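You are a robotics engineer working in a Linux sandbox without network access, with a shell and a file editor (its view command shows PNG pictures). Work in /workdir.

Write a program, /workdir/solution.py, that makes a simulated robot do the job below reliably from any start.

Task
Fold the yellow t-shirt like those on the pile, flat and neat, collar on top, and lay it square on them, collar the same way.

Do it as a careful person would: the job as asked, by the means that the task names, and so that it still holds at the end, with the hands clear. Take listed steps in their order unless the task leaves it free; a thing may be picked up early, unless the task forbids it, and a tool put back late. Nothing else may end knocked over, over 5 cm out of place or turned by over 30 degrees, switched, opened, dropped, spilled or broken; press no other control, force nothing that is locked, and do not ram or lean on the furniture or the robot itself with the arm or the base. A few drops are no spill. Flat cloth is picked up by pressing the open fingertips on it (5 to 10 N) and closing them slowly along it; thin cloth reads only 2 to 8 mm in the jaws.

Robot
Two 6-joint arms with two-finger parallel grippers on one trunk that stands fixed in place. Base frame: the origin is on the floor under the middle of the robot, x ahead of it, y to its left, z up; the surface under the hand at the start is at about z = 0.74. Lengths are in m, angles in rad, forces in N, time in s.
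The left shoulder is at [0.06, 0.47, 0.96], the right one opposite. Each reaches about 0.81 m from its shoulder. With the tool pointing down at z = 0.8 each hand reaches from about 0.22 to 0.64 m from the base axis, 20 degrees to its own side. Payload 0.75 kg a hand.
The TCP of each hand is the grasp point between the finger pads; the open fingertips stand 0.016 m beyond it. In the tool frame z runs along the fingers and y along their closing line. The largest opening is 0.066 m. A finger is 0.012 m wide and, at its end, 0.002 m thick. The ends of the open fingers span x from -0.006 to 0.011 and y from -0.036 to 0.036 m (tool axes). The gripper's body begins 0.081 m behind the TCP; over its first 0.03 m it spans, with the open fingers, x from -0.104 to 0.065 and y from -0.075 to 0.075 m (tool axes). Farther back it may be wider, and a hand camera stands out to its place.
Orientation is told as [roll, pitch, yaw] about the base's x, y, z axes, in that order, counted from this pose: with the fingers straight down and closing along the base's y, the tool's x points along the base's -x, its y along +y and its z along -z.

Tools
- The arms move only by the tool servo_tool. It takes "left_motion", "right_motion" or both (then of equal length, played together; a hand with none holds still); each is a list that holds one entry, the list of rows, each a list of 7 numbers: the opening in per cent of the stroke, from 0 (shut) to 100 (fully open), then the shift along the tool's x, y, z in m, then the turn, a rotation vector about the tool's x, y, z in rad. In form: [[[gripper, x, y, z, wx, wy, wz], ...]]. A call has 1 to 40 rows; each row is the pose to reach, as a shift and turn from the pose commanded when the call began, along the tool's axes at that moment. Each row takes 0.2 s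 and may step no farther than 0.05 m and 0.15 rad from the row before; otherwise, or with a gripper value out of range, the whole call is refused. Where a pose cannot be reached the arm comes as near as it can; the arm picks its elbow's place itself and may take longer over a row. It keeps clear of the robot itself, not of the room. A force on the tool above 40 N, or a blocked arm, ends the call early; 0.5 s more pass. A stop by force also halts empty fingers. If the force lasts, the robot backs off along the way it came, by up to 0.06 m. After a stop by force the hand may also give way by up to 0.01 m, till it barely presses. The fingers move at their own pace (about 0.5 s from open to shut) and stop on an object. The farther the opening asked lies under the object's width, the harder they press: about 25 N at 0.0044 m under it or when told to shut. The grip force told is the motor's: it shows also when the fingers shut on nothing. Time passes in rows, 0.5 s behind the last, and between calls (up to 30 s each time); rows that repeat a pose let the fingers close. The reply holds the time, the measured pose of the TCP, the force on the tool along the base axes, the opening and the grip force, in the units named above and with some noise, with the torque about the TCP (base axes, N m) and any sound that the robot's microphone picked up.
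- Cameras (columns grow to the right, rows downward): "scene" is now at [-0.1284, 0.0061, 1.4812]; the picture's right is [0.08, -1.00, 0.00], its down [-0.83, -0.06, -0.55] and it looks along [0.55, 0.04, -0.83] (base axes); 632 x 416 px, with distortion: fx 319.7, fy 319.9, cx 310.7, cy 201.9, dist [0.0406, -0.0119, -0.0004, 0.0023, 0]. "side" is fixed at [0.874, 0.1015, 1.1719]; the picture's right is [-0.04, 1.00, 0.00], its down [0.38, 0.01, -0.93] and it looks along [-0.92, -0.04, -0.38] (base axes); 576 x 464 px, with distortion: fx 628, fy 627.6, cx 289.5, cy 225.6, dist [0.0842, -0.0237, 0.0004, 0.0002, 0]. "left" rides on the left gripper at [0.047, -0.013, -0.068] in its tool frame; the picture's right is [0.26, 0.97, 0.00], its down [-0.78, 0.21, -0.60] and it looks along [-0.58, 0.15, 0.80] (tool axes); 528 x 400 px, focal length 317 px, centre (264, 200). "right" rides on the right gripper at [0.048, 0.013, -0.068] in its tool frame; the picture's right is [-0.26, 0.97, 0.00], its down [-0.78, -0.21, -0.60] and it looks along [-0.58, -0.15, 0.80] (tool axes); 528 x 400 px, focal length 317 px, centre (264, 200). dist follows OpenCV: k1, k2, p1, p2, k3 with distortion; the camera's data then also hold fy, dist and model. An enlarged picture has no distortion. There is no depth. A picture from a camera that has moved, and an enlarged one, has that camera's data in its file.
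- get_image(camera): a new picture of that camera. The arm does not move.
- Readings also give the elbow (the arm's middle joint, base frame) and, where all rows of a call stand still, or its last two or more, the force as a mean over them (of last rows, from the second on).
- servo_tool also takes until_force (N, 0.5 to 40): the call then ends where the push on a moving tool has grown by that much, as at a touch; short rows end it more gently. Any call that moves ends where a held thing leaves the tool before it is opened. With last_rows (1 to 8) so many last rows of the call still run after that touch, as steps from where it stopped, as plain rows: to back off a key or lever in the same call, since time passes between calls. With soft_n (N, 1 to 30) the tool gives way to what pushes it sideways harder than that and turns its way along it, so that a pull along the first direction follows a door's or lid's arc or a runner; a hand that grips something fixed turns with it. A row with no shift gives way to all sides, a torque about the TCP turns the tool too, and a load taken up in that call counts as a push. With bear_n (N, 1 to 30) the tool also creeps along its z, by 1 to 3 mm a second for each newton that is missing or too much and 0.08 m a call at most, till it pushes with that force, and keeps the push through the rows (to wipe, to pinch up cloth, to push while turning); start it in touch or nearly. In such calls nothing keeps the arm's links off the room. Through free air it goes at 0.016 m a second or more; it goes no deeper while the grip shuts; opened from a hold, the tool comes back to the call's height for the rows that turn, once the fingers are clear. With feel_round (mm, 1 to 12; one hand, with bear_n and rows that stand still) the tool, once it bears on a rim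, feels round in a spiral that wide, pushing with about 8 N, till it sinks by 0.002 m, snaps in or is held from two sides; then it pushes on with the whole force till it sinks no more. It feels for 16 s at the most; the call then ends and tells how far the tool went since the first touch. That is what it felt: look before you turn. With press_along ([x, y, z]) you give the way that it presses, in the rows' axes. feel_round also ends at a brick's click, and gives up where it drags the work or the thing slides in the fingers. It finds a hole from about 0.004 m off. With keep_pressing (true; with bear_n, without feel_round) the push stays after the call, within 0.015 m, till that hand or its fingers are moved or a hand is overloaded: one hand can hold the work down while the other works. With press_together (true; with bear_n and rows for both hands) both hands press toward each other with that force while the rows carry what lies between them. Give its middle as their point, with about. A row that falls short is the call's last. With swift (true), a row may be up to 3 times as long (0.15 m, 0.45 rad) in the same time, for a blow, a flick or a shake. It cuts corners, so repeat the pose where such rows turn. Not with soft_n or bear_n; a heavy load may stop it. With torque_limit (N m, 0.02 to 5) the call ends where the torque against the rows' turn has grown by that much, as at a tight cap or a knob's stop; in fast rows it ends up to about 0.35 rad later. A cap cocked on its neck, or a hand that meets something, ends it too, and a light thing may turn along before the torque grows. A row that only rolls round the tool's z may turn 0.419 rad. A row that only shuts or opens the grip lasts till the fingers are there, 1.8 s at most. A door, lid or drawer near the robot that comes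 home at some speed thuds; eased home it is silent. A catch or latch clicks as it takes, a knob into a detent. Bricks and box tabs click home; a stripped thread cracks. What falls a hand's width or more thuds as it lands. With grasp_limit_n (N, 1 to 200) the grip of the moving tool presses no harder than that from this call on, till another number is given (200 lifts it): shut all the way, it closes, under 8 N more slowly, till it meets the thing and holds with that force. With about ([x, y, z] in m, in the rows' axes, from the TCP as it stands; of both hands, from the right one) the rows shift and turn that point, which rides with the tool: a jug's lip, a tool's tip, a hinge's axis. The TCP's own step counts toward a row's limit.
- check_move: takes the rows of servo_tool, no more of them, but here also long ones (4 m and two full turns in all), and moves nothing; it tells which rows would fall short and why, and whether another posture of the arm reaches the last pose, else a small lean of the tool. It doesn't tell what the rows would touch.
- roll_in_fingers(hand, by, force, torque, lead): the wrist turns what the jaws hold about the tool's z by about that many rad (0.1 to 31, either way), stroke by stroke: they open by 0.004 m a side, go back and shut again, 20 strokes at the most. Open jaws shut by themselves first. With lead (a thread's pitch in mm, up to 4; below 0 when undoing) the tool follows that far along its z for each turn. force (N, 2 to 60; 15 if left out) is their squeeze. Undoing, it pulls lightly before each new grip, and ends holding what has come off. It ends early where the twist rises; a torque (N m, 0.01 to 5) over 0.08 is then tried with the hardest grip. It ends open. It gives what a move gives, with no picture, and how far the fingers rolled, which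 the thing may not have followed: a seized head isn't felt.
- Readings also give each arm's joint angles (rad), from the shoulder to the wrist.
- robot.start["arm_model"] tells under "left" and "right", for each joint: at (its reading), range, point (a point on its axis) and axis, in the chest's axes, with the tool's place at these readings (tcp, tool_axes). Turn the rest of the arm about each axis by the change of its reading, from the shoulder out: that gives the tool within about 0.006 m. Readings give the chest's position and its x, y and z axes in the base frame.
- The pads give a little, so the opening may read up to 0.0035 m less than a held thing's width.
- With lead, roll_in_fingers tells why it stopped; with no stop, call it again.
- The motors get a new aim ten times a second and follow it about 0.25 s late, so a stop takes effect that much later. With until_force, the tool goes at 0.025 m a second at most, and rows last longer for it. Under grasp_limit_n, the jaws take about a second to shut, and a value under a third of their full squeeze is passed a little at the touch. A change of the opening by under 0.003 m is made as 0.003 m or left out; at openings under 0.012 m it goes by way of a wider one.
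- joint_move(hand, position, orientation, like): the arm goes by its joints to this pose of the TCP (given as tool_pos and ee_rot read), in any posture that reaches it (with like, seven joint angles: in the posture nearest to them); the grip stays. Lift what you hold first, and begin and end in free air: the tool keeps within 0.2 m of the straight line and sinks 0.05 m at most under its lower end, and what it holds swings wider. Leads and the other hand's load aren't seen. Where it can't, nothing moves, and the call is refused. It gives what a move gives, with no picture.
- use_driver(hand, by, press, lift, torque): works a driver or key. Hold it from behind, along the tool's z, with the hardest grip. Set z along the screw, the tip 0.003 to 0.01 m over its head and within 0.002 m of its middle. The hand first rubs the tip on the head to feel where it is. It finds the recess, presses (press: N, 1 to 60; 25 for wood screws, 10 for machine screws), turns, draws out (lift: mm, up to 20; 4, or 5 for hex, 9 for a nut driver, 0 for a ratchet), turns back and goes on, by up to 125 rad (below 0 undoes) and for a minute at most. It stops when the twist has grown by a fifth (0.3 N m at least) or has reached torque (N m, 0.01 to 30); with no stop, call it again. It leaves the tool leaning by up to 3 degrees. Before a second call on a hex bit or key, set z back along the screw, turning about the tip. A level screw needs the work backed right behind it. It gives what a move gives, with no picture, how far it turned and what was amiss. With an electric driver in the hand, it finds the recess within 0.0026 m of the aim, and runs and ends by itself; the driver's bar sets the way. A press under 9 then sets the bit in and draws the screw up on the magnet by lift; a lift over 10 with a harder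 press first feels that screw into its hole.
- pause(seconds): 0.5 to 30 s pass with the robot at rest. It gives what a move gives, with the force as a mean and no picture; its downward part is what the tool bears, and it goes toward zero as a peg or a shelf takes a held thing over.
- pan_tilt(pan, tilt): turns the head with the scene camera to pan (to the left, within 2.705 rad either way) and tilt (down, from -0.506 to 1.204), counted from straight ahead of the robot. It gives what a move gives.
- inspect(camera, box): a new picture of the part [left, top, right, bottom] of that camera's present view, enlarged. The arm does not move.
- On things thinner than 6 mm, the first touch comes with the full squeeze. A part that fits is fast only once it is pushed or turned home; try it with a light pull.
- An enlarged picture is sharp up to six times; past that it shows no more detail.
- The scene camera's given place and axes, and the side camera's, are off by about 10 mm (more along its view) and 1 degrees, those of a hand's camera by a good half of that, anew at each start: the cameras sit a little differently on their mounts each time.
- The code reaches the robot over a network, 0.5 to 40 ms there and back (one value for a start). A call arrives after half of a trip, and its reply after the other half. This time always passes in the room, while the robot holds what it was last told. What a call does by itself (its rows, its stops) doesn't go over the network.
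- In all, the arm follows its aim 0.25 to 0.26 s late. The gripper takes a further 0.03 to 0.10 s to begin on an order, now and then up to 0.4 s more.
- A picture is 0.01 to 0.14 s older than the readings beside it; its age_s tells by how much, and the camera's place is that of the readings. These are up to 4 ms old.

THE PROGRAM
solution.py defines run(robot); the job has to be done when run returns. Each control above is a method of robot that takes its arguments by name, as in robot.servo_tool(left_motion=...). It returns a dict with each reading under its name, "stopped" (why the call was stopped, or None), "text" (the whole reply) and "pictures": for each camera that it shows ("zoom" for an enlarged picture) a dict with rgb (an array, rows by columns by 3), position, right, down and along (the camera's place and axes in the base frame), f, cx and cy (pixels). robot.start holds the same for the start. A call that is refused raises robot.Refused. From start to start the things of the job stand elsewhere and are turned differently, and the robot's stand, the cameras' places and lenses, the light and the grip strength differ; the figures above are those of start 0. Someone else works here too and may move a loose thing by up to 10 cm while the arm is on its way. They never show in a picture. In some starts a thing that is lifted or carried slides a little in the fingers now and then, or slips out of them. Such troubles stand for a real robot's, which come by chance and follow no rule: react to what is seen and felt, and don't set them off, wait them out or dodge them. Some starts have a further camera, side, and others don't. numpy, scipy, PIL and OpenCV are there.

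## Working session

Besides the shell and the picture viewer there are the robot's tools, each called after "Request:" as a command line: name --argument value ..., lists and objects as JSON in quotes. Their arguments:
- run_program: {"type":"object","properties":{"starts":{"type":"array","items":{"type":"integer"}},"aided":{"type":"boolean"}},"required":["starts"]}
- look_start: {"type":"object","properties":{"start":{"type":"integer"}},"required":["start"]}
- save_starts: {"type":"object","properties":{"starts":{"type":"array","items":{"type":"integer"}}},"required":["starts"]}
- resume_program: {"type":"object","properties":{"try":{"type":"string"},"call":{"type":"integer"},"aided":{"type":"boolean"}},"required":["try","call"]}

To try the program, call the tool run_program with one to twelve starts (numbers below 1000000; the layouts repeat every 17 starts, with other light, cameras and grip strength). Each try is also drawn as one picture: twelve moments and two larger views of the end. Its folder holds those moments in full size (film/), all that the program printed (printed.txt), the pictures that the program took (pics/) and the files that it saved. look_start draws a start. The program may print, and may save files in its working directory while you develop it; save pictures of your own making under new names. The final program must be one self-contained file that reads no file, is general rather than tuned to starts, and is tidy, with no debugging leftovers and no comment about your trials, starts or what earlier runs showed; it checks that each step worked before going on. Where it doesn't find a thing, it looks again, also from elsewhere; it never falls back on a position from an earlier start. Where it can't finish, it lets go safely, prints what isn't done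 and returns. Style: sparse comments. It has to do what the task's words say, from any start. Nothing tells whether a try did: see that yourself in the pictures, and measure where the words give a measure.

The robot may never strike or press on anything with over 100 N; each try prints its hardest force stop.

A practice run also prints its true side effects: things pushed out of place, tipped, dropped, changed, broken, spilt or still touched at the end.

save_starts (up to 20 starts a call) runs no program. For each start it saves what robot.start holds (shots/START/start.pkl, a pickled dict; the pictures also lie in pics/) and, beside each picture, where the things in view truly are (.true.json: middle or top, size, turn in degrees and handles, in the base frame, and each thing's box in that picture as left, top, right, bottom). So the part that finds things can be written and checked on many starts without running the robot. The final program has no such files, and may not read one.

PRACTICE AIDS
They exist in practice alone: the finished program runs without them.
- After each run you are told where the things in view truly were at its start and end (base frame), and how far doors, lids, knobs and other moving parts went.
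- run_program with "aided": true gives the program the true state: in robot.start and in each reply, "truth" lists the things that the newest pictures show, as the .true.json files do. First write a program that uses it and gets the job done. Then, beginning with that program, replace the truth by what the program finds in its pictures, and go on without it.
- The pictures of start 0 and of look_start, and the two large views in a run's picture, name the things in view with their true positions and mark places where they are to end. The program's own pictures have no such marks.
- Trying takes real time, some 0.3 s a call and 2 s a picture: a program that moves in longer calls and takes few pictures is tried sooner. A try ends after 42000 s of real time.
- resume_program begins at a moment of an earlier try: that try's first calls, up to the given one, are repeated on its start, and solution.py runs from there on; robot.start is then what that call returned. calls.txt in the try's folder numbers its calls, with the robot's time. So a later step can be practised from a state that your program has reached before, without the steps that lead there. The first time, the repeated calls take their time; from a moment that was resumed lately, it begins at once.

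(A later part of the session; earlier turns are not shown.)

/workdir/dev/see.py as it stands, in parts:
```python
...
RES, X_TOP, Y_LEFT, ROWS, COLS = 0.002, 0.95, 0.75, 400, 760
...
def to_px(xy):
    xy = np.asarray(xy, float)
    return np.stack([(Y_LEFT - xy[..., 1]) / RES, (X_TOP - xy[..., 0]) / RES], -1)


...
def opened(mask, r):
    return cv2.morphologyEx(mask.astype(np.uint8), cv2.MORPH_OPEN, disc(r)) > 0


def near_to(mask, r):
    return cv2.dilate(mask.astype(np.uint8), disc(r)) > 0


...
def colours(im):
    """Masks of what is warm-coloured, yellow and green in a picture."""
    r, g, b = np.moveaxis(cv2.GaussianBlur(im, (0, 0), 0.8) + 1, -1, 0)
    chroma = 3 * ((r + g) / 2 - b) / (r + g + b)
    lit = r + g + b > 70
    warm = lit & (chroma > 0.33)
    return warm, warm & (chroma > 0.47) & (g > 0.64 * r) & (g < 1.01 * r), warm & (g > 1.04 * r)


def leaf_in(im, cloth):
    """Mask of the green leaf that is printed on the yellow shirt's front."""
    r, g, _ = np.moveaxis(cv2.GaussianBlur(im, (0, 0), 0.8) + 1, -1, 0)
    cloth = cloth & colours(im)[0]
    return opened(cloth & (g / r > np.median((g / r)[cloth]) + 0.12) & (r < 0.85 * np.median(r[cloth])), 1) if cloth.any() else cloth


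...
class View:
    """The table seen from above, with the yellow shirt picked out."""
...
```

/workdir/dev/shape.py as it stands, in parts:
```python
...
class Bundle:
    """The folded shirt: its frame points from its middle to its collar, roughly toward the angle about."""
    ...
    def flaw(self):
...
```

View /workdir/dev/s.png

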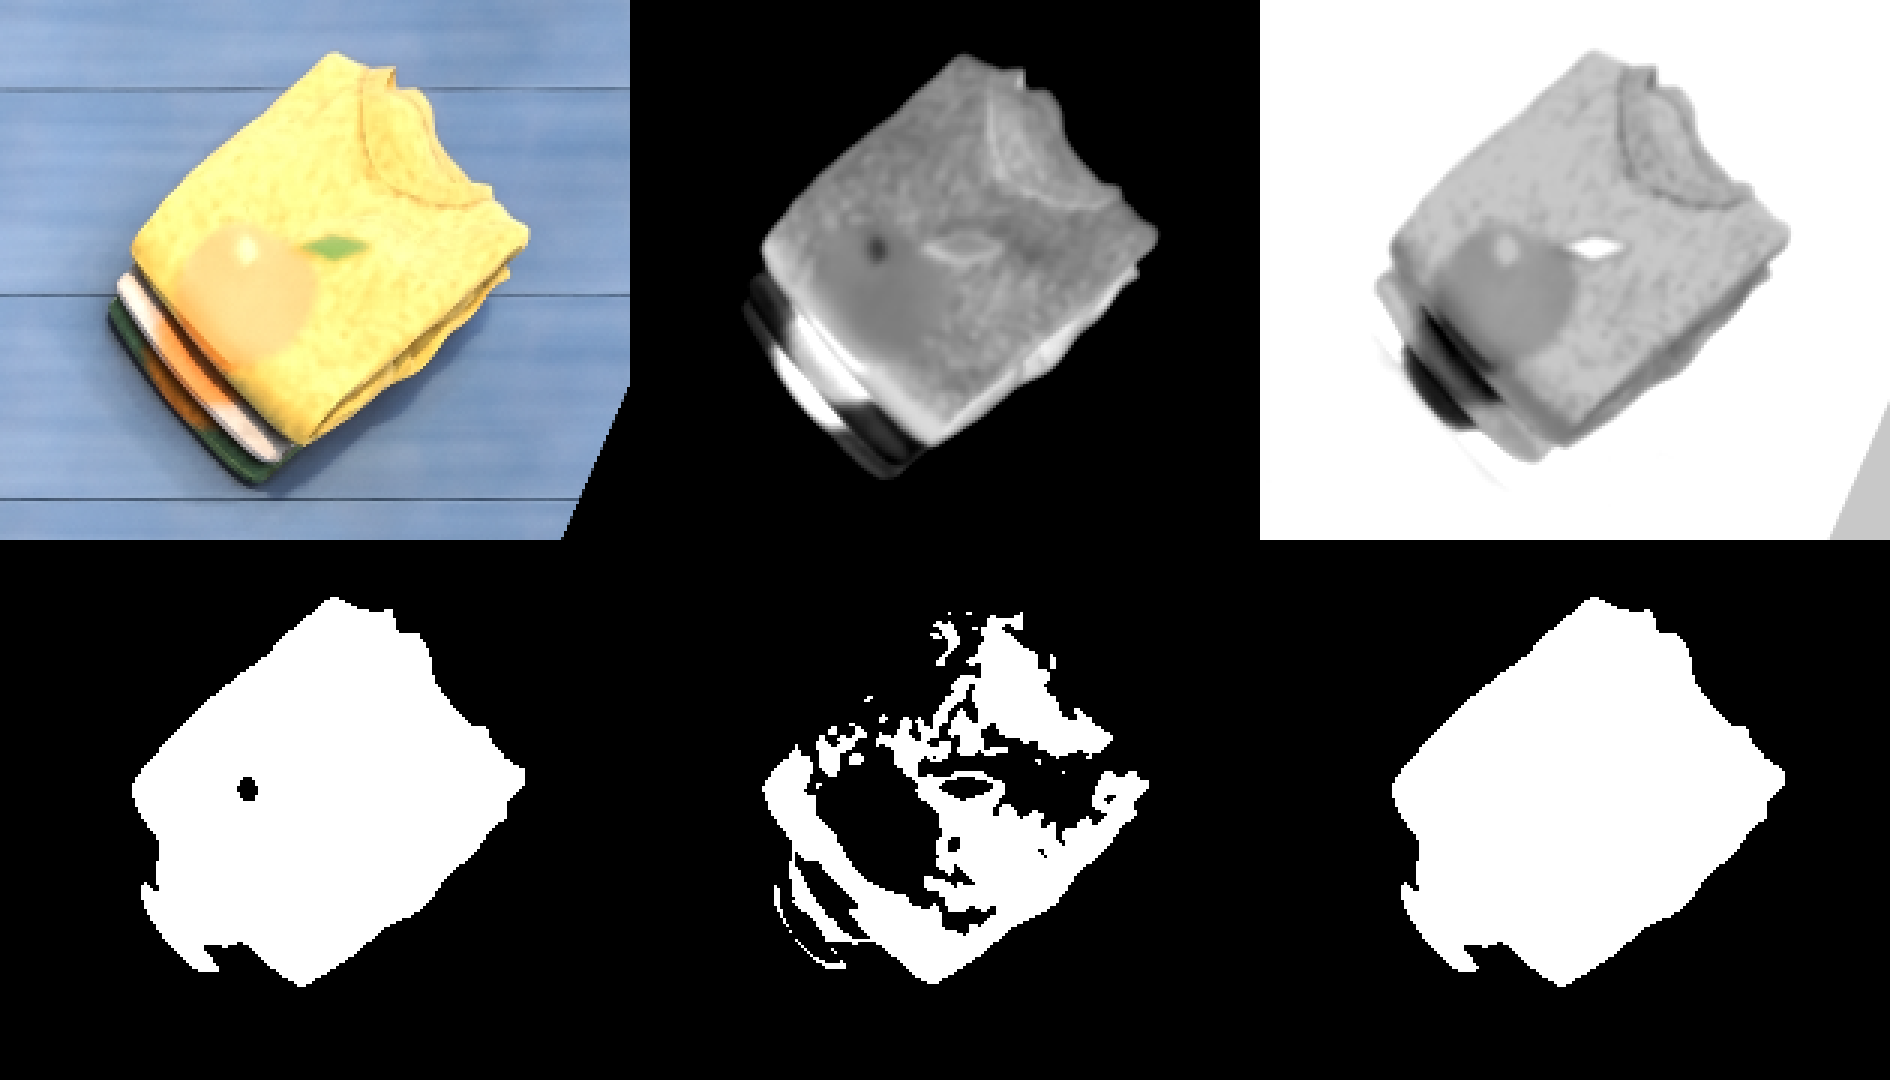

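```bash
cd /workdir/dev; python3 - <<'E'
def sub(f,a,b):
    s=open(f).read(); assert s.count(a)==1,(f,a,s.count(a)); open(f,'w').write(s.replace(a,b))
sub('see.py','''    lit = r + g + b > 70
    warm = lit & (chroma > 0.33)
    return warm, warm & (chroma > 0.47) & (g > 0.64 * r) & (g < 1.01 * r), warm & (g > 1.04 * r)''','''    glare = np.clip((g - 215) / 30, 0, 1)
    warm = (r + g + b > 70) & (chroma > 0.33 - 0.08 * glare)
    return warm, warm & (chroma > 0.47 - 0.2 * glare) & (g > 0.64 * r) & (g < 1.02 * r), warm & (g > 1.04 * r)''')
E
cat > gain.py <<'E'
"""Bundle measures under extra exposure."""
from big import *
import glob,sys
log=lambda *a:None
exec(open('shape.py').read())
T=np.ones((ROWS,COLS),bool)
def gained(im,k):
    x=im.copy(); c=x[...,0]>=253; y=c&(x[...,1]>0.85*255)
    x[...,0][y]=np.maximum(255,x[...,1][y]/0.85)
    return np.clip(x*k,0,255)
for d in sys.argv[1:]:
    d='/workdir/runs/'+d; L=open(d+'/log.txt').read().split('\n'); out=[]
    idx=[i for i,l in enumerate(L) if re.match(r'v\d+_bundle',l)]
    for i in (idx[0],idx[2],idx[-1]) if '147' not in d else idx[:9]:
        f=L[i].split()[0]; ang=np.radians(float(re.search(r'\] (-?\d+) \[',L[i+1])[1]))
        if '147' in d and f>'v30': ang=-0.6
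        im=cv2.imread(f'{d}/{f}_raw.png')[:,:,::-1].astype(np.float32); row=[]
        for k in (1,1.15,1.3):
            try:
                b=Bundle(View(gained(im,k),T),ang); row.append('%3.0f %3.0f %3.0f %3.0f %3.0f leaf %3d %s'%(*(1000*b.frame.origin),np.degrees(b.frame.angle),*(1000*b.size),len(b.leaf),(b.flaw() or 'ok')[-6:].ljust(6)))
            except Exception as e: row.append('ERR %s'%e)
        print(d[-3:],f[:3],' | '.join(row))
E
timeout 550 python3 gain.py 030_start147 024_start81 024_start65 030_start150 028_start119 028_start131 026_start102 030_start148
```

```text
147 v15 617   5   1 223 185 leaf  63 ok     | 618   4   0 224 184 leaf  48 ok     | 614  14   7 221 176 leaf  17 square
147 v19 617   5   1 223 186 leaf  66 ok     | 617   5   1 223 186 leaf  47 ok     | 615   5   1 220 185 leaf  35 ok    
147 v22 351   1   3 215 195 leaf  72 ok     | 350   1   0 216 198 leaf  58 ok     | 350   1   3 213 194 leaf  43 square
147 v25 349   2   4 219 195 leaf  74 ok     | 349   1   4 219 196 leaf  57 ok     | 349   3   7 222 195 leaf  47 ok    
147 v27 349   2   3 219 196 leaf  75 ok     | 349   1   3 219 196 leaf  58 ok     | 349   2   5 219 195 leaf  47 ok    
147 v29 431 -223  16 219 199 leaf  77 ok     | 431 -222  17 219 198 leaf  71 ok     | 400 -227  14 158 195 leaf   1 others
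147 v31 437 -470 -18 223 195 leaf  88 ok     | 437 -470 -18 223 195 leaf  68 ok     | 402 -457 -19 149 194 leaf  42 others
147 v33 484 -408 -48 223 197 leaf  55 ok     | 485 -408 -46 223 197 leaf  42 ok     | 429 -399  -3 147 248 leaf   0 others
147 v35 474 -510 -29 225 196 leaf  79 ok     | 474 -509 -30 224 197 leaf  62 ok     | 433 -491 -23 140 197 leaf   2 others
t81 v16 602   2   2 226 197 leaf  72 ok     | 603   2   1 227 198 leaf  37 ok     | 603   2  -1 227 201 leaf  37 ok    
t81 v24 348   5  -6 224 201 leaf  56 ok     | 349   5  -7 225 202 leaf  44 ok     | 349   6  -9 224 204 leaf  29 ok    
t81 v34 499 -358 -21 221 204 leaf  70 ok     | 499 -358 -21 222 204 leaf  49 ok     | 498 -358 -20 219 203 leaf  34 ok    
t65 v16 595  12  -0 225 204 leaf  67 ok     | 595  12   0 226 204 leaf   0 middle | 593   9  -7 216 200 leaf   0 square
t65 v22 334  26  -5 231 231 leaf   0 others | 333  26  -5 229 231 leaf   0 others | 332  26  -7 227 230 leaf   0 others
t65 v26 422 -242  27 229 233 leaf  42 others | 420 -242  27 228 231 leaf   8 others | 418 -243  28 229 229 leaf   0 others
150 v14 618  19  -6 224 190 leaf  68 ok     | 619  18  -8 226 190 leaf  46 ok     | 618  18  -8 226 190 leaf  34 ok    
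150 v20 339  56   0 218 196 leaf  68 ok     | 339  57   0 218 194 leaf  56 ok     | 340  58   3 223 194 leaf  35 ok    
150 v29 405 -249  31 223 201 leaf  87 ok     | 405 -249  31 223 201 leaf  77 ok     | 405 -249  32 225 201 leaf  52 ok    
119 v14 632  -1   0 228 198 leaf  36 ok     | 632  -1   0 228 198 leaf   0 middle | 633  -1   0 230 198 leaf   0 middle
119 v21 357  -2   7 216 204 leaf  32 ok     | 357  -3   6 216 204 leaf   0 middle | 357  -1   8 216 203 leaf   0 middle
119 v65 488 -398 -10 224 205 leaf  40 ok     | 488 -398 -10 224 205 leaf   0 middle | 488 -398  -9 226 205 leaf   0 middle
131 v15 616   9  -2 231 194 leaf 143 ok     | 617   8  -3 232 195 leaf 122 ok     | 616   8  -3 232 195 leaf  83 ok    
131 v22 355  23  -1 219 206 leaf 123 ok     | 356  22  -2 219 207 leaf  99 ok     | 355  23  -1 219 206 leaf  65 ok    
131 v62 457 -359   0 226 198 leaf 127 ok     | 457 -359   0 226 198 leaf  99 ok     | 457 -359   0 226 198 leaf  60 ok    
102 v15 619  -3  -1 224 178 leaf 131 ok     | 619  -3  -1 224 178 leaf 121 ok     | 618  -4  -2 224 179 leaf  83 ok    
102 v22 347   1  -1 217 186 leaf 128 ok     | 347   0  -2 217 185 leaf 117 ok     | 346   1   1 218 186 leaf  80 ok    
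102 v30 492 -415 -18 228 188 leaf 131 ok     | 490 -413 -15 225 189 leaf 118 ok     | 492 -415 -18 228 188 leaf  84 ok    
148 v15 609  -1   1 229 184 leaf 141 ok     | 609  -1   1 229 184 leaf 141 ok     | 609  -1   1 229 184 leaf 141 ok    
148 v22 348  -5   2 224 195 leaf 136 ok     | 348  -5   4 224 194 leaf 136 ok     | 348  -5   4 224 194 leaf 135 ok    
148 v31 452 -363   2 227 199 leaf 170 ok     | 452 -363   2 227 199 leaf 170 ok     | 452 -364   3 227 198 leaf 170 ok    
```

```bash
cd /workdir/dev; cat > lf3.py <<'E'
from big import *
T=np.ones((ROWS,COLS),bool); cols=[]
for f,k in (('024_start65/v22_bundle',1),('024_start65/v16_bundle',1),('028_start119/v21_bundle',1),('028_start119/v21_bundle',1.15),('030_start147/v33_bundle',1),('030_start148/v22_bundle',1)):
    im=np.clip(k*cv2.imread(f'/workdir/runs/{f}_raw.png')[:,:,::-1].astype(np.float32),0,255); v=View(im,T)
    r,g,b=np.moveaxis(cv2.GaussianBlur(im,(0,0),0.8)+1,-1,0); m=v.depth>0.02; q=(g/r)*m; i=np.unravel_index(q.argmax(),q.shape)
    print(f,k,'leaf px',np.round([r[i],g[i],b[i]]),'g/r %.2f'%q[i],'median',np.median(im[m],0),'g/r %.2f'%np.median((g/r)[m]),'n',v.leaf.sum())
    c=tuple(to_px(v.centre)); cols.append(cv2.resize(cv2.getRectSubPix(im[:,:,::-1].astype(np.uint8),(150,150),c),(300,300),interpolation=cv2.INTER_CUBIC))
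cv2.imwrite('s.png',np.hstack(cols))
E
python3 lf3.py; cat lf.py lf2.py; cd ../runs; grep -h "^leaf" 02[468]_start*/log.txt 030_start*/log.txt | awk '{print $2}' | sort -n | tr '\n' ' '
```

```text
024_start65/v22_bundle 1 leaf px [196. 225. 108.] g/r 1.15 median [254. 254. 127.] g/r 1.00 n 0
024_start65/v16_bundle 1 leaf px [192. 245. 112.] g/r 1.28 median [254. 254. 136.] g/r 1.00 n 67
028_start119/v21_bundle 1 leaf px [164. 183.  84.] g/r 1.11 median [254. 221. 118.] g/r 0.87 n 30
028_start119/v21_bundle 1.15 leaf px [189. 210.  96.] g/r 1.11 median [255.   254.15 135.7 ] g/r 0.99 n 0
030_start147/v33_bundle 1 leaf px [167. 201. 104.] g/r 1.20 median [255. 245. 146.] g/r 0.97 n 55
030_start148/v22_bundle 1 leaf px [ 82. 115.  50.] g/r 1.39 median [192. 152.  63.] g/r 0.82 n 136
from util import *
log=lambda *a: None
exec(open('see.py').read()); exec(open('shape.py').read())
tb=(GRID[...,0]>0.19)&(GRID[...,1]>-0.7)&(GRID[...,1]<0.55)&(GRID[...,0]<0.85)
for d in sorted(glob.glob('/workdir/runs/020_start*')):
    out=[]
    for f in sorted(glob.glob(d+'/v*_raw.png')):
        if 'bundle' in f or 'fold_' in f:
            v=View(cv2.imread(f)[:,:,::-1].astype(np.float32),tb)
            if 'bundle' in f:
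                b=Bundle(v,0); out.append('%d(%.0f)'%(len(b.leaf),1000*b.leaf[:,1].mean() if len(b.leaf) else 0))
            else: out.append(v.leaf.sum())
    print(d[-2:],*out)
from util import *
log=lambda *a: None
exec(open('see.py').read()); exec(open('shape.py').read())
tb=(GRID[...,0]>0.19)&(GRID[...,1]>-0.7)&(GRID[...,1]<0.55)&(GRID[...,0]<0.85)
for d in sorted(glob.glob('/workdir/runs/020_start*')+glob.glob('/workdir/runs/014_start*')):
    out=[]
    fs=sorted(glob.glob(d+'/v*_raw.png')); sp=[f for f in fs if 'spread' in f][-1:]
    for f in sp+[f for f in fs if 'fold_' in f][:2]+[f for f in fs if 'bundle' in f][::3]:
        im=cv2.imread(f)[:,:,::-1].astype(np.float32); v=View(im,tb)
        r,g,b=np.moveaxis(cv2.GaussianBlur(im,(0,0),0.8)+1,-1,0); m=v.depth>0.02; q=g/r
        warm=colours(im)[0]
        n=[opened(m&warm&(q>np.median(q[m])+t)&(r<0.85*np.median(r[m])),1).sum() for t in (0.12,0.16,0.2)]
        out.append(os.path.basename(f)[4]+'/'.join(map(str,n)))
    print(d[-11:],*out)
0 0 0 0 0 0 0 0 0 0 0 0 0 0 0 0 0 0 0 0 0 0 0 0 0 0 0 0 0 0 0 0 0 0 0 0 0 0 0 0 0 0 0 0 0 0 0 0 0 0 0 0 0 0 0 0 19 109 129 132 136 136 140 146 156 160 317 
```

View /workdir/dev/s.png

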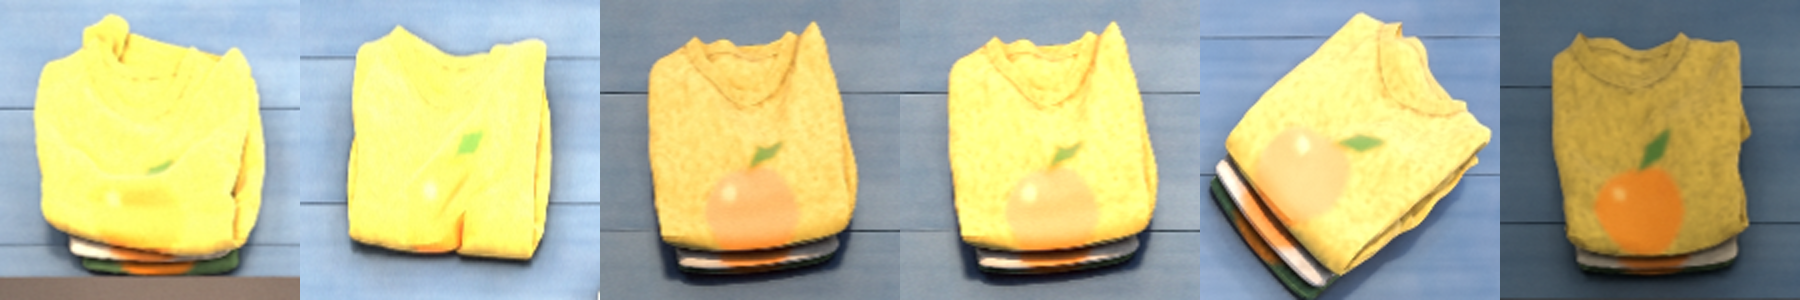

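```bash
cd /workdir/dev; python3 - <<'E'
def sub(f,a,b):
    s=open(f).read(); assert s.count(a)==1,(f,a,s.count(a)); open(f,'w').write(s.replace(a,b))
sub('see.py','''    return opened(cloth & (g / r > np.median((g / r)[cloth]) + 0.12) & (r < 0.85 * np.median(r[cloth])), 1) if cloth.any() else cloth''','''    if not cloth.any():
        return cloth
    glare = (r[cloth] > 250).mean()
    return opened(cloth & (g / r > np.median((g / r)[cloth]) + 0.12 - 0.09 * glare) & (r < (0.85 + 0.08 * glare) * np.median(r[cloth])), 1)''')
E
cat > lf4.py <<'E'
from big import *
import glob,sys
T=np.ones((ROWS,COLS),bool)
for d in sorted(sum([glob.glob(f'/workdir/runs/{r}_start*') for r in sys.argv[1:]],[])):
    fs=sorted(glob.glob(d+'/v*_raw.png')); i=next((n for n,f in enumerate(fs) if 'fold_sides' in f),None); b=[f for f in fs if 'bundle' in f]
    if i is None or not b: continue
    out=[]
    for f in (fs[i-1],b[0],b[min(2,len(b)-1)]):
        im=cv2.imread(f)[:,:,::-1].astype(np.float32); v=View(im,T)
        out.append('/'.join('%3d'%leaf_in(np.clip(im*k,0,255),v.depth>0.02).sum() for k in (1,1.2,1.45)))
    print(d[14:],' | '.join(out),flush=True)
E
(timeout 500 python3 lf4.py 024 028 > /tmp/a.txt & timeout 500 python3 lf4.py 026 030 > /tmp/b.txt; wait); paste /tmp/a.txt /tmp/b.txt; cd ../runs; for s in 137 138 142 144 152; do echo == $s; grep -E "^\[|flat score|FLAW|setback|tuck|STOP|LOST|profile|hem end|bundle \[" 030_start$s/log.txt | sed 's/np.float64//g' | uniq | awk '/^\[/{last=$0; next} {if(last){print last; last=""}; print}' | awk '/profile/{p[n++%2]=$0; next} {if(n){print p[0]; print p[1]; n=0}; print}' | cut -c1-150 | head -$([ $s = 142 -o $s = 144 ] && echo 15 || echo 6); done
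```

```text
024_start62   0/  0/  0 | 173/127/113 | 173/127/113	026_start100 132/  0/  0 | 161/100/ 94 | 163/105/ 89
024_start65   0/  0/  0 | 102/ 32/  0 |  39/  0/  0	026_start101   0/  0/  0 | 137/133/114 | 137/133/114
024_start68   0/  0/  0 |  91/100/ 69 |  74/ 77/ 63	026_start102   0/615/  0 | 131/152/ 96 | 128/145/ 85
024_start69   0/  0/  0 | 113/105/106 | 113/105/106	026_start103   0/  0/  0 | 133/144/101 | 134/146/105
024_start70   0/  0/  0 | 132/ 95/ 84 |  85/ 67/ 40	026_start104   0/  0/  0 | 118/130/ 78 | 151/162/109
024_start71   0/  0/  0 | 167/116/ 79 | 138/100/ 54	026_start105   0/  0/  0 | 150/185/123 | 127/150/113
024_start73   0/  0/  0 | 180/210/142 | 172/202/133	026_start106   0/  0/  0 | 140/186/108 | 162/204/126
024_start74   0/  0/  0 | 111/ 87/ 19 | 125/102/ 49	026_start107   0/  0/  0 | 184/194/123 | 167/182/111
024_start76   0/  0/  0 | 139/ 92/ 67 | 152/103/ 73	026_start108   0/  0/  0 | 135/166/101 | 145/179/109
024_start77   0/  0/  0 | 190/208/143 | 175/201/130	026_start109   0/  0/  0 | 141/156/121 | 130/134/114
024_start78   0/  0/  0 |  51/ 80/ 35 |  93/118/ 83	026_start110   0/  0/  0 | 124/162/106 | 131/173/112
024_start81   0/  0/  0 | 117/ 80/ 48 |  95/ 80/ 24	026_start111   0/  0/  0 |  85/ 88/ 57 | 105/113/ 88
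028_start117   0/  0/  0 | 106/131/102 | 117/152/ 98	030_start137   0/  0/  0 | 201/199/129 | 175/163/121
028_start118   0/  0/  0 | 161/206/123 | 168/211/135	030_start138   0/  0/  0 | 142/138/116 | 140/137/115
028_start119   0/  0/  0 |  84/  5/  0 |  74/ 21/  0	030_start140   0/  0/  0 |  85/109/ 56 |  86/107/ 55
028_start120   0/  0/  0 | 109/145/103 | 153/193/138	030_start142   0/  0/  0 | 147/159/108 | 119/122/ 96
028_start122   0/  0/  0 | 164/176/194 | 172/183/205	030_start144   0/  0/  0 | 106/ 42/ 41 | 131/ 82/ 77
028_start124   0/734/  0 |  94/135/ 79 | 111/151/ 89	030_start145   0/  0/  0 | 181/179/137 | 169/176/127
028_start126   0/  0/  0 | 197/189/149 | 197/189/149	030_start146   0/  0/  0 | 123/155/ 88 | 141/173/103
028_start129   0/  0/  0 | 132/143/111 | 127/138/105	030_start147   0/  0/  0 | 101/ 89/ 16 | 106/ 94/ 38
028_start130   0/  0/  0 | 111/105/ 77 | 118/117/ 87	030_start148   0/  0/  0 | 141/156/169 | 136/146/157
028_start131   0/  0/  0 | 156/152/ 93 | 131/125/ 79	030_start149   0/  0/  0 | 128/118/ 96 | 138/123/110
028_start132   0/  0/  0 | 157/187/126 | 157/187/126	030_start150   0/  0/  0 | 104/ 90/ 33 |  98/ 92/ 32
028_start133   0/  0/  0 | 125/113/ 83 | 143/ 87/ 80	030_start152   0/  0/  0 | 163/205/137 | 151/185/139
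== 137
['drawn', 'drawn', 'drawn', 'ends', 'pair', 'pair']
flat score 0.7 yoke 0.97 [ 0.26  -0.003] 179
   profile left [79, 82, 84, 87, 88, 88, 85, 72]
   profile right [84, 82, 80, 82, 81, 79, 79, 75]
hem end -0.412 goal [ 0.698 -0.01 ] from [ 0.308 -0.018] span 0.152
   bundle [ 0.626 -0.013] 0 [0.22  0.186] fill 0.88 out [(0.002), (0.008)] leaf 183 [ 0.023 -0.012]
== 138
['ends', 'pair', 'ends', 'ends', 'pair']
flat score 0.81 yoke 0.99 [ 0.248 -0.019] -177
   profile left [91, 91, 91, 92, 91, 88, 79, 69]
   profile right [68, 70, 71, 72, 73, 75, 74, 65]
hem end -0.414 goal [0.689 0.006] from [ 0.296 -0.003] span 0.146
   bundle [0.634 0.001] -1 [0.217 0.184] fill 0.904 out [(0.004), (0.008)] leaf 142 [ 0.001 -0.015]
== 142
['ends', 'pair', 'ends']
flat score 0.8 yoke 0.97 [ 0.251 -0.022] -177
   profile left [94, 95, 94, 92, 92, 92, 96, 96]
   profile right [69, 72, 77, 83, 86, 83, 72, 60]
hem end -0.404 goal [0.684 0.013] from [ 0.298 -0.002] span 0.152
   bundle [0.625 0.011] 0 [0.214 0.186] fill 0.916 out [(0.0), (0.006)] leaf 147 [ 0.007 -0.012]
   bundle [0.626 0.011] -1 [0.215 0.188] fill 0.902 out [(0.002), (0.008)] leaf 148 [ 0.007 -0.012]
   bundle [0.381 0.004] -5 [0.224 0.208] fill 0.847 out [(0.006), (0.006)] leaf 119 [-0.018 -0.006]
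FLAW the folded shirt is not square
['drawn', 'ends', 'pair']
flat score 0.67 yoke 0.99 [ 0.251 -0.01 ] -177
['drawn', 'ends', 'pair', 'hem']
flat score 0.49 yoke 0.99 [0.436 0.091] 144
['drawn', 'ends', 'pair', 'hem', 'hem', 'pair']
flat score 0.81 yoke 0.97 [ 0.243 -0.005] -179
== 144
['ends', 'pair']
flat score 0.69 yoke 1.0 [0.247 0.009] 179
   profile left [109, 108, 106, 103, 99, 95, 90, 76]
   profile right [65, 60, 72, 79, 84, 85, 81, 77]
hem end -0.408 goal [ 0.685 -0.007] from [0.302 0.035] span 0.165
   bundle [0.632 0.006] -13 [0.218 0.205] fill 0.893 out [(0.001), (0.004)] leaf 65 [-0.011 -0.009]
   bundle [0.631 0.007] -11 [0.22  0.204] fill 0.892 out [(0.003), (0.002)] leaf 66 [-0.011 -0.01 ]
   bundle [0.381 0.065] -18 [0.218 0.221] fill 0.882 out [(0.004), (0.005)] leaf 95 [-0.029 -0.007]
FLAW the folded shirt is not the size of the others
['ends', 'pair']
flat score 0.68 yoke 0.99 [0.347 0.117] 156
['ends', 'pair', 'hem', 'pair']
flat score 0.64 yoke 1.0 [0.244 0.008] 178
   profile left [89, 90, 91, 92, 93, 92, 92, 95]
   profile right [80, 80, 81, 85, 86, 86, 84, 83]
== 152
['ends']
flat score 0.5 yoke 0.66 [0.371 0.171] 151
['ends', 'hem', 'pair']
flat score 0.39 yoke 0.68 [0.411 0.081] 135
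['ends', 'hem', 'pair', 'hem', 'pair']
flat score 0.95 yoke 0.96 [0.244 0.069] 172
```

```bash
cd /workdir/dev; cat > lf5.py <<'E'
from big import *
import glob,sys
T=np.ones((ROWS,COLS),bool); cols=[]
for d,k in (('026_start100',1),('026_start102',1.2),('028_start124',1.2)):
    fs=sorted(glob.glob(f'/workdir/runs/{d}/v*_raw.png')); i=next((n for n,f in enumerate(fs) if 'fold_sides' in f),None)
    im=cv2.imread(fs[i-1])[:,:,::-1].astype(np.float32); v=View(im,T); im=np.clip(im*k,0,255); m=leaf_in(im,v.depth>0.02); cl=v.depth>0.02
    print(d,np.median(im[m],0),np.median(im[cl],0),(im[cl][:,0]>250).mean())
    o=im[:,:,::-1].astype(np.uint8).copy(); o[near_to(m,1)&~m]=(255,0,255); cols.append(cv2.resize(o[120:400,230:530],None,fx=2,fy=2))
cv2.imwrite('s.png',np.hstack(cols))
E
python3 lf5.py; python3 - <<'E'
import cv2,glob,re,numpy as np
rows=[]
for s in (142,144,152):
    fs=sorted(glob.glob(f'/workdir/runs/030_start{s}/v*_raw.png')); L=open(f'/workdir/runs/030_start{s}/log.txt').read().split('\n')
    pick=[]
    for i,l in enumerate(L):
        if l.startswith('flat score') and abs(int(l.split()[-1]))<165:
            v=[k.split()[0] for k in L[:i] if re.match(r'v\d+_',k) and 'area' in k]; pick+=v[-3:] if 'lay_by' in v[-2] else v[-2:]
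    for p in pick:
        im=cv2.imread(f'/workdir/runs/030_start{s}/{p}_raw.png')[110:400,210:560].copy(); cv2.putText(im,f'{s} {p}',(4,18),0,.5,(255,255,255),1); rows.append(im)
while len(rows)%5: rows.append(rows[0]*0)
cv2.imwrite('/workdir/dev/s2.png',np.vstack([np.hstack(rows[i:i+5]) for i in range(0,len(rows),5)]))
E
```

```text
026_start100 [185.  165.   84.5] [254. 212.  95.] 0.7916404996162166
026_start102 [159.6 141.6  66. ] [255.      211.20001  86.4    ] 0.8917821884352104
028_start124 [142.8      123.600006  58.800003] [250.8      195.6       79.200005] 0.5069576217583808
```

View /workdir/dev/s.png

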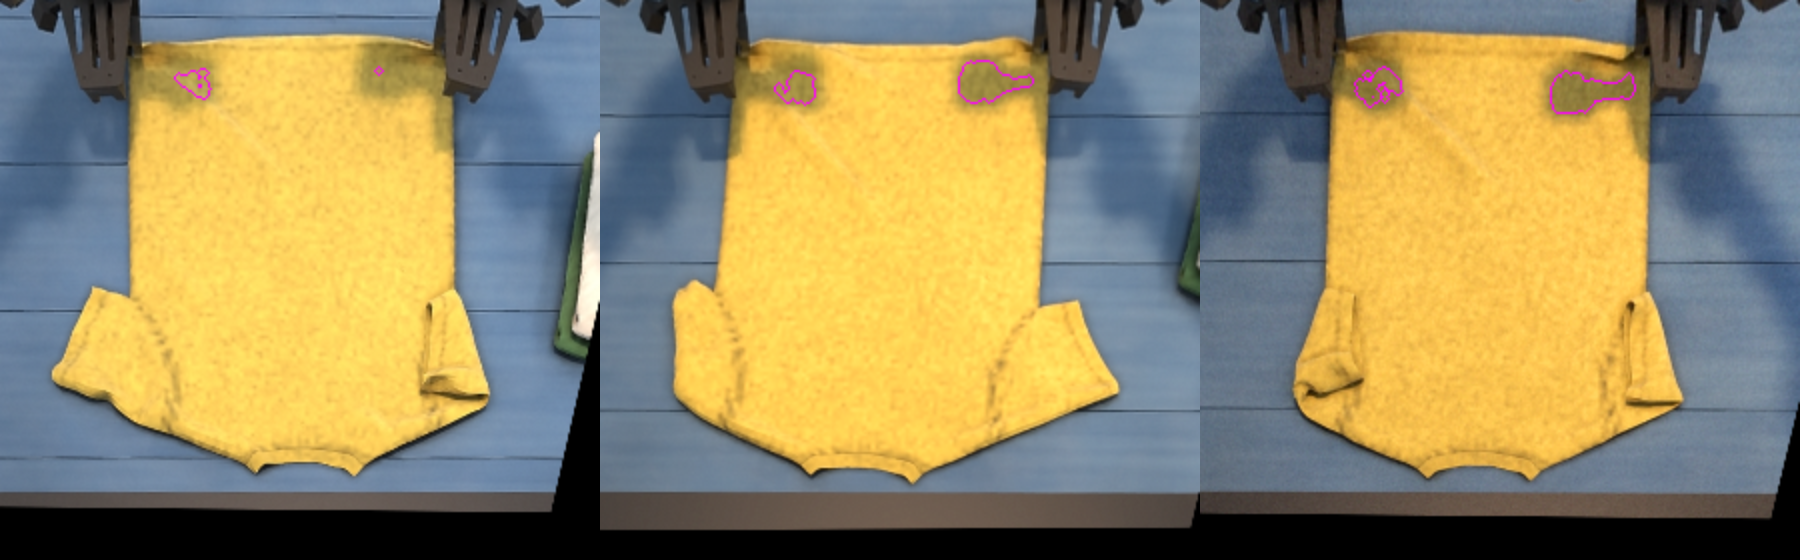

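View /workdir/dev/s2.png

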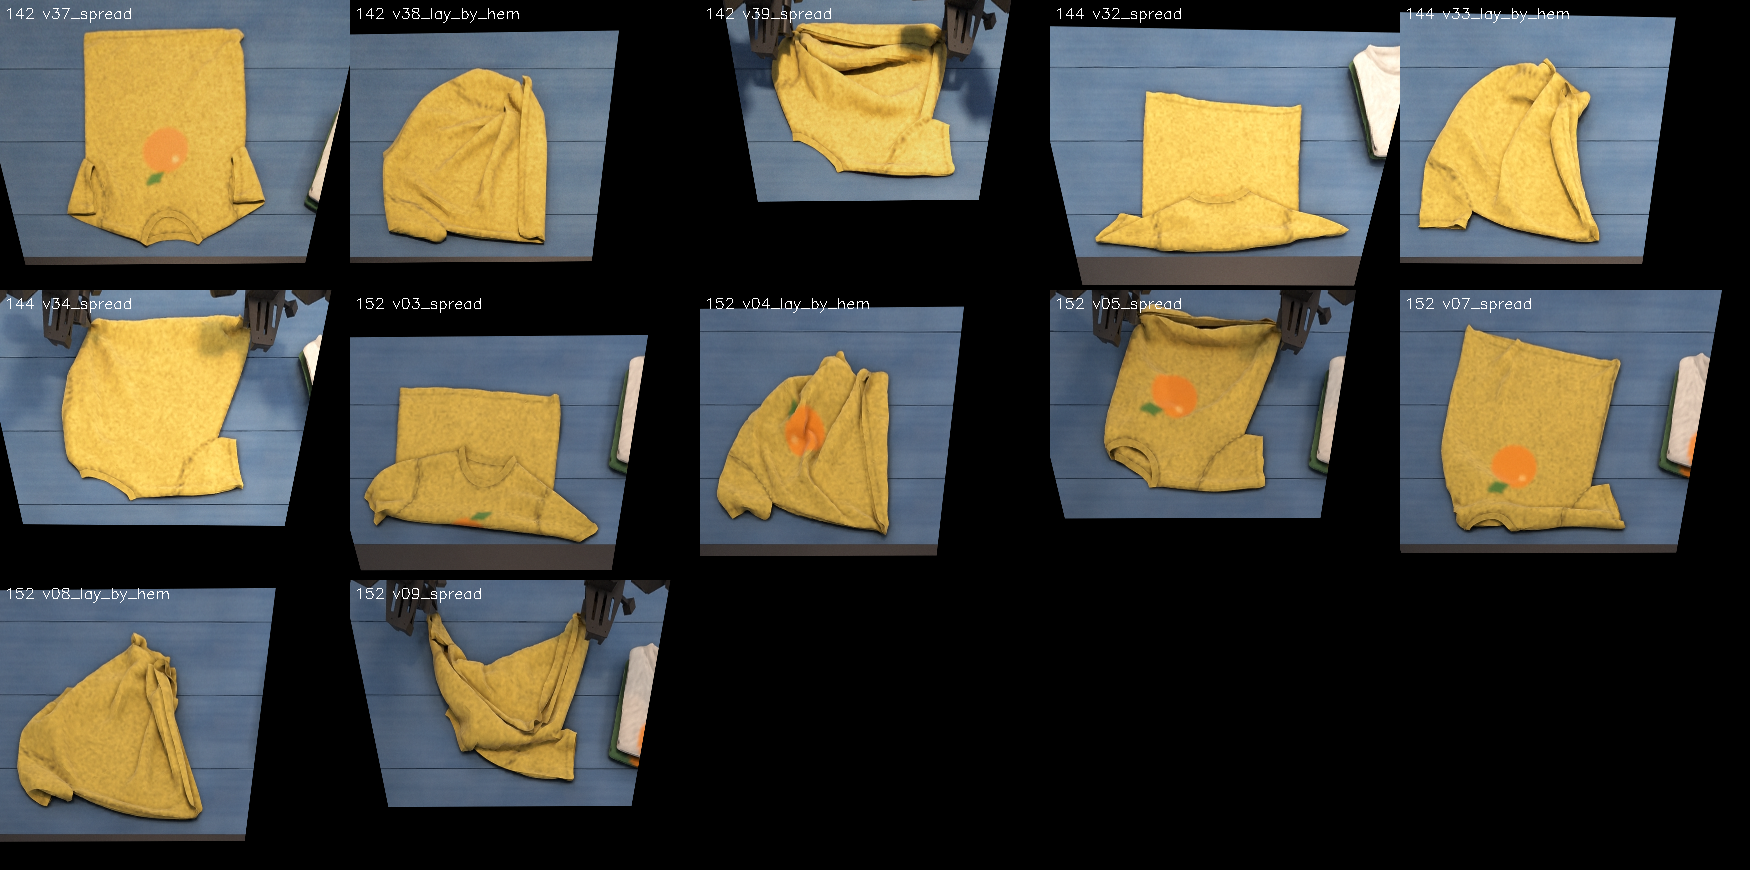

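```bash
cd /workdir/dev; wc -l core.py e1.py see.py shape.py act.py push.py job.py; grep -n "def leaf_in" -A45 see.py; cat lf4.py; cat fin.sh
```

```text
  261 core.py
   54 e1.py
  264 see.py
  147 shape.py
  226 act.py
   87 push.py
  536 job.py
 1575 total
51:def leaf_in(im, cloth):
52-    """Mask of the green leaf that is printed on the yellow shirt's front."""
53-    r, g, _ = np.moveaxis(cv2.GaussianBlur(im, (0, 0), 0.8) + 1, -1, 0)
54-    cloth = cloth & colours(im)[0]
55-    if not cloth.any():
56-        return cloth
57-    glare = (r[cloth] > 250).mean()
58-    return opened(cloth & (g / r > np.median((g / r)[cloth]) + 0.12 - 0.09 * glare) & (r < (0.85 + 0.08 * glare) * np.median(r[cloth])), 1)
59-
60-
61-def paleness(im):
62-    """High on white cloth and low on the blue table, even where that shines."""
63-    return 1.5 * im[..., 0] - 0.5 * im[..., 2]
64-
65-
66-def biggest(mask, weight=None):
67-    n, lab = cv2.connectedComponents(mask.astype(np.uint8))
68-    score = np.bincount(lab.ravel(), (mask if weight is None else weight & mask).ravel(), n)
69-    return (lab == score.argmax()) & mask
70-
71-
72-def filled(mask, most=1500):
73-    n, lab, stats, _ = cv2.connectedComponentsWithStats((~mask).astype(np.uint8), connectivity=4)
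74-    return mask | (stats[:, 4] < most)[lab]
75-
76-
77-def hull(mask):
78-    return cv2.fillConvexPoly(np.zeros(mask.shape, np.uint8), cv2.convexHull(cv2.findNonZero(mask.astype(np.uint8))), 1) > 0
79-
80-
81-def outline(mask):
82-    return to_xy(max(cv2.findContours(mask.astype(np.uint8), cv2.RETR_EXTERNAL, cv2.CHAIN_APPROX_NONE)[0], key=len)[:, 0])
83-
84-
85-def sample(img, xy):
86-    q = np.round(to_px(xy)).astype(int)
87-    return img[np.clip(q[..., 1], 0, ROWS - 1), np.clip(q[..., 0], 0, COLS - 1)]
88-
89-
90-def darkness(rgb):
91-    v = cv2.GaussianBlur(rgb.astype(np.float32), (0, 0), 1.0).max(2)
92-    return v / np.percentile(v, 60)
93-
94-
95-def fingertip(cam, wide, p, R):
96-    """Pixel of the shut fingers' tip, where it is dark in this picture and was not in the wide one without the hand."""
from big import *
import glob,sys
T=np.ones((ROWS,COLS),bool)
for d in sorted(sum([glob.glob(f'/workdir/runs/{r}_start*') for r in sys.argv[1:]],[])):
    fs=sorted(glob.glob(d+'/v*_raw.png')); i=next((n for n,f in enumerate(fs) if 'fold_sides' in f),None); b=[f for f in fs if 'bundle' in f]
    if i is None or not b: continue
    out=[]
    for f in (fs[i-1],b[0],b[min(2,len(b)-1)]):
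        im=cv2.imread(f)[:,:,::-1].astype(np.float32); v=View(im,T)
        out.append('/'.join('%3d'%leaf_in(np.clip(im*k,0,255),v.depth>0.02).sum() for k in (1,1.2,1.45)))
    print(d[14:],' | '.join(out),flush=True)
#!/bin/bash
cd /workdir/dev; cat core.py see.py shape.py act.py push.py job.py | grep -v '#D$' | python3 -c "
import sys,re
s=sys.stdin.read()
s=re.sub(r'\n{4,}','\n\n\n',s); s=re.sub(r'\n\n\n(    )',r'\n\n\1',s)
open('../solution.py','w').write(s)"; python3 -m py_compile ../solution.py && echo built; python3 -m pyflakes ../solution.py 2>/dev/null
```

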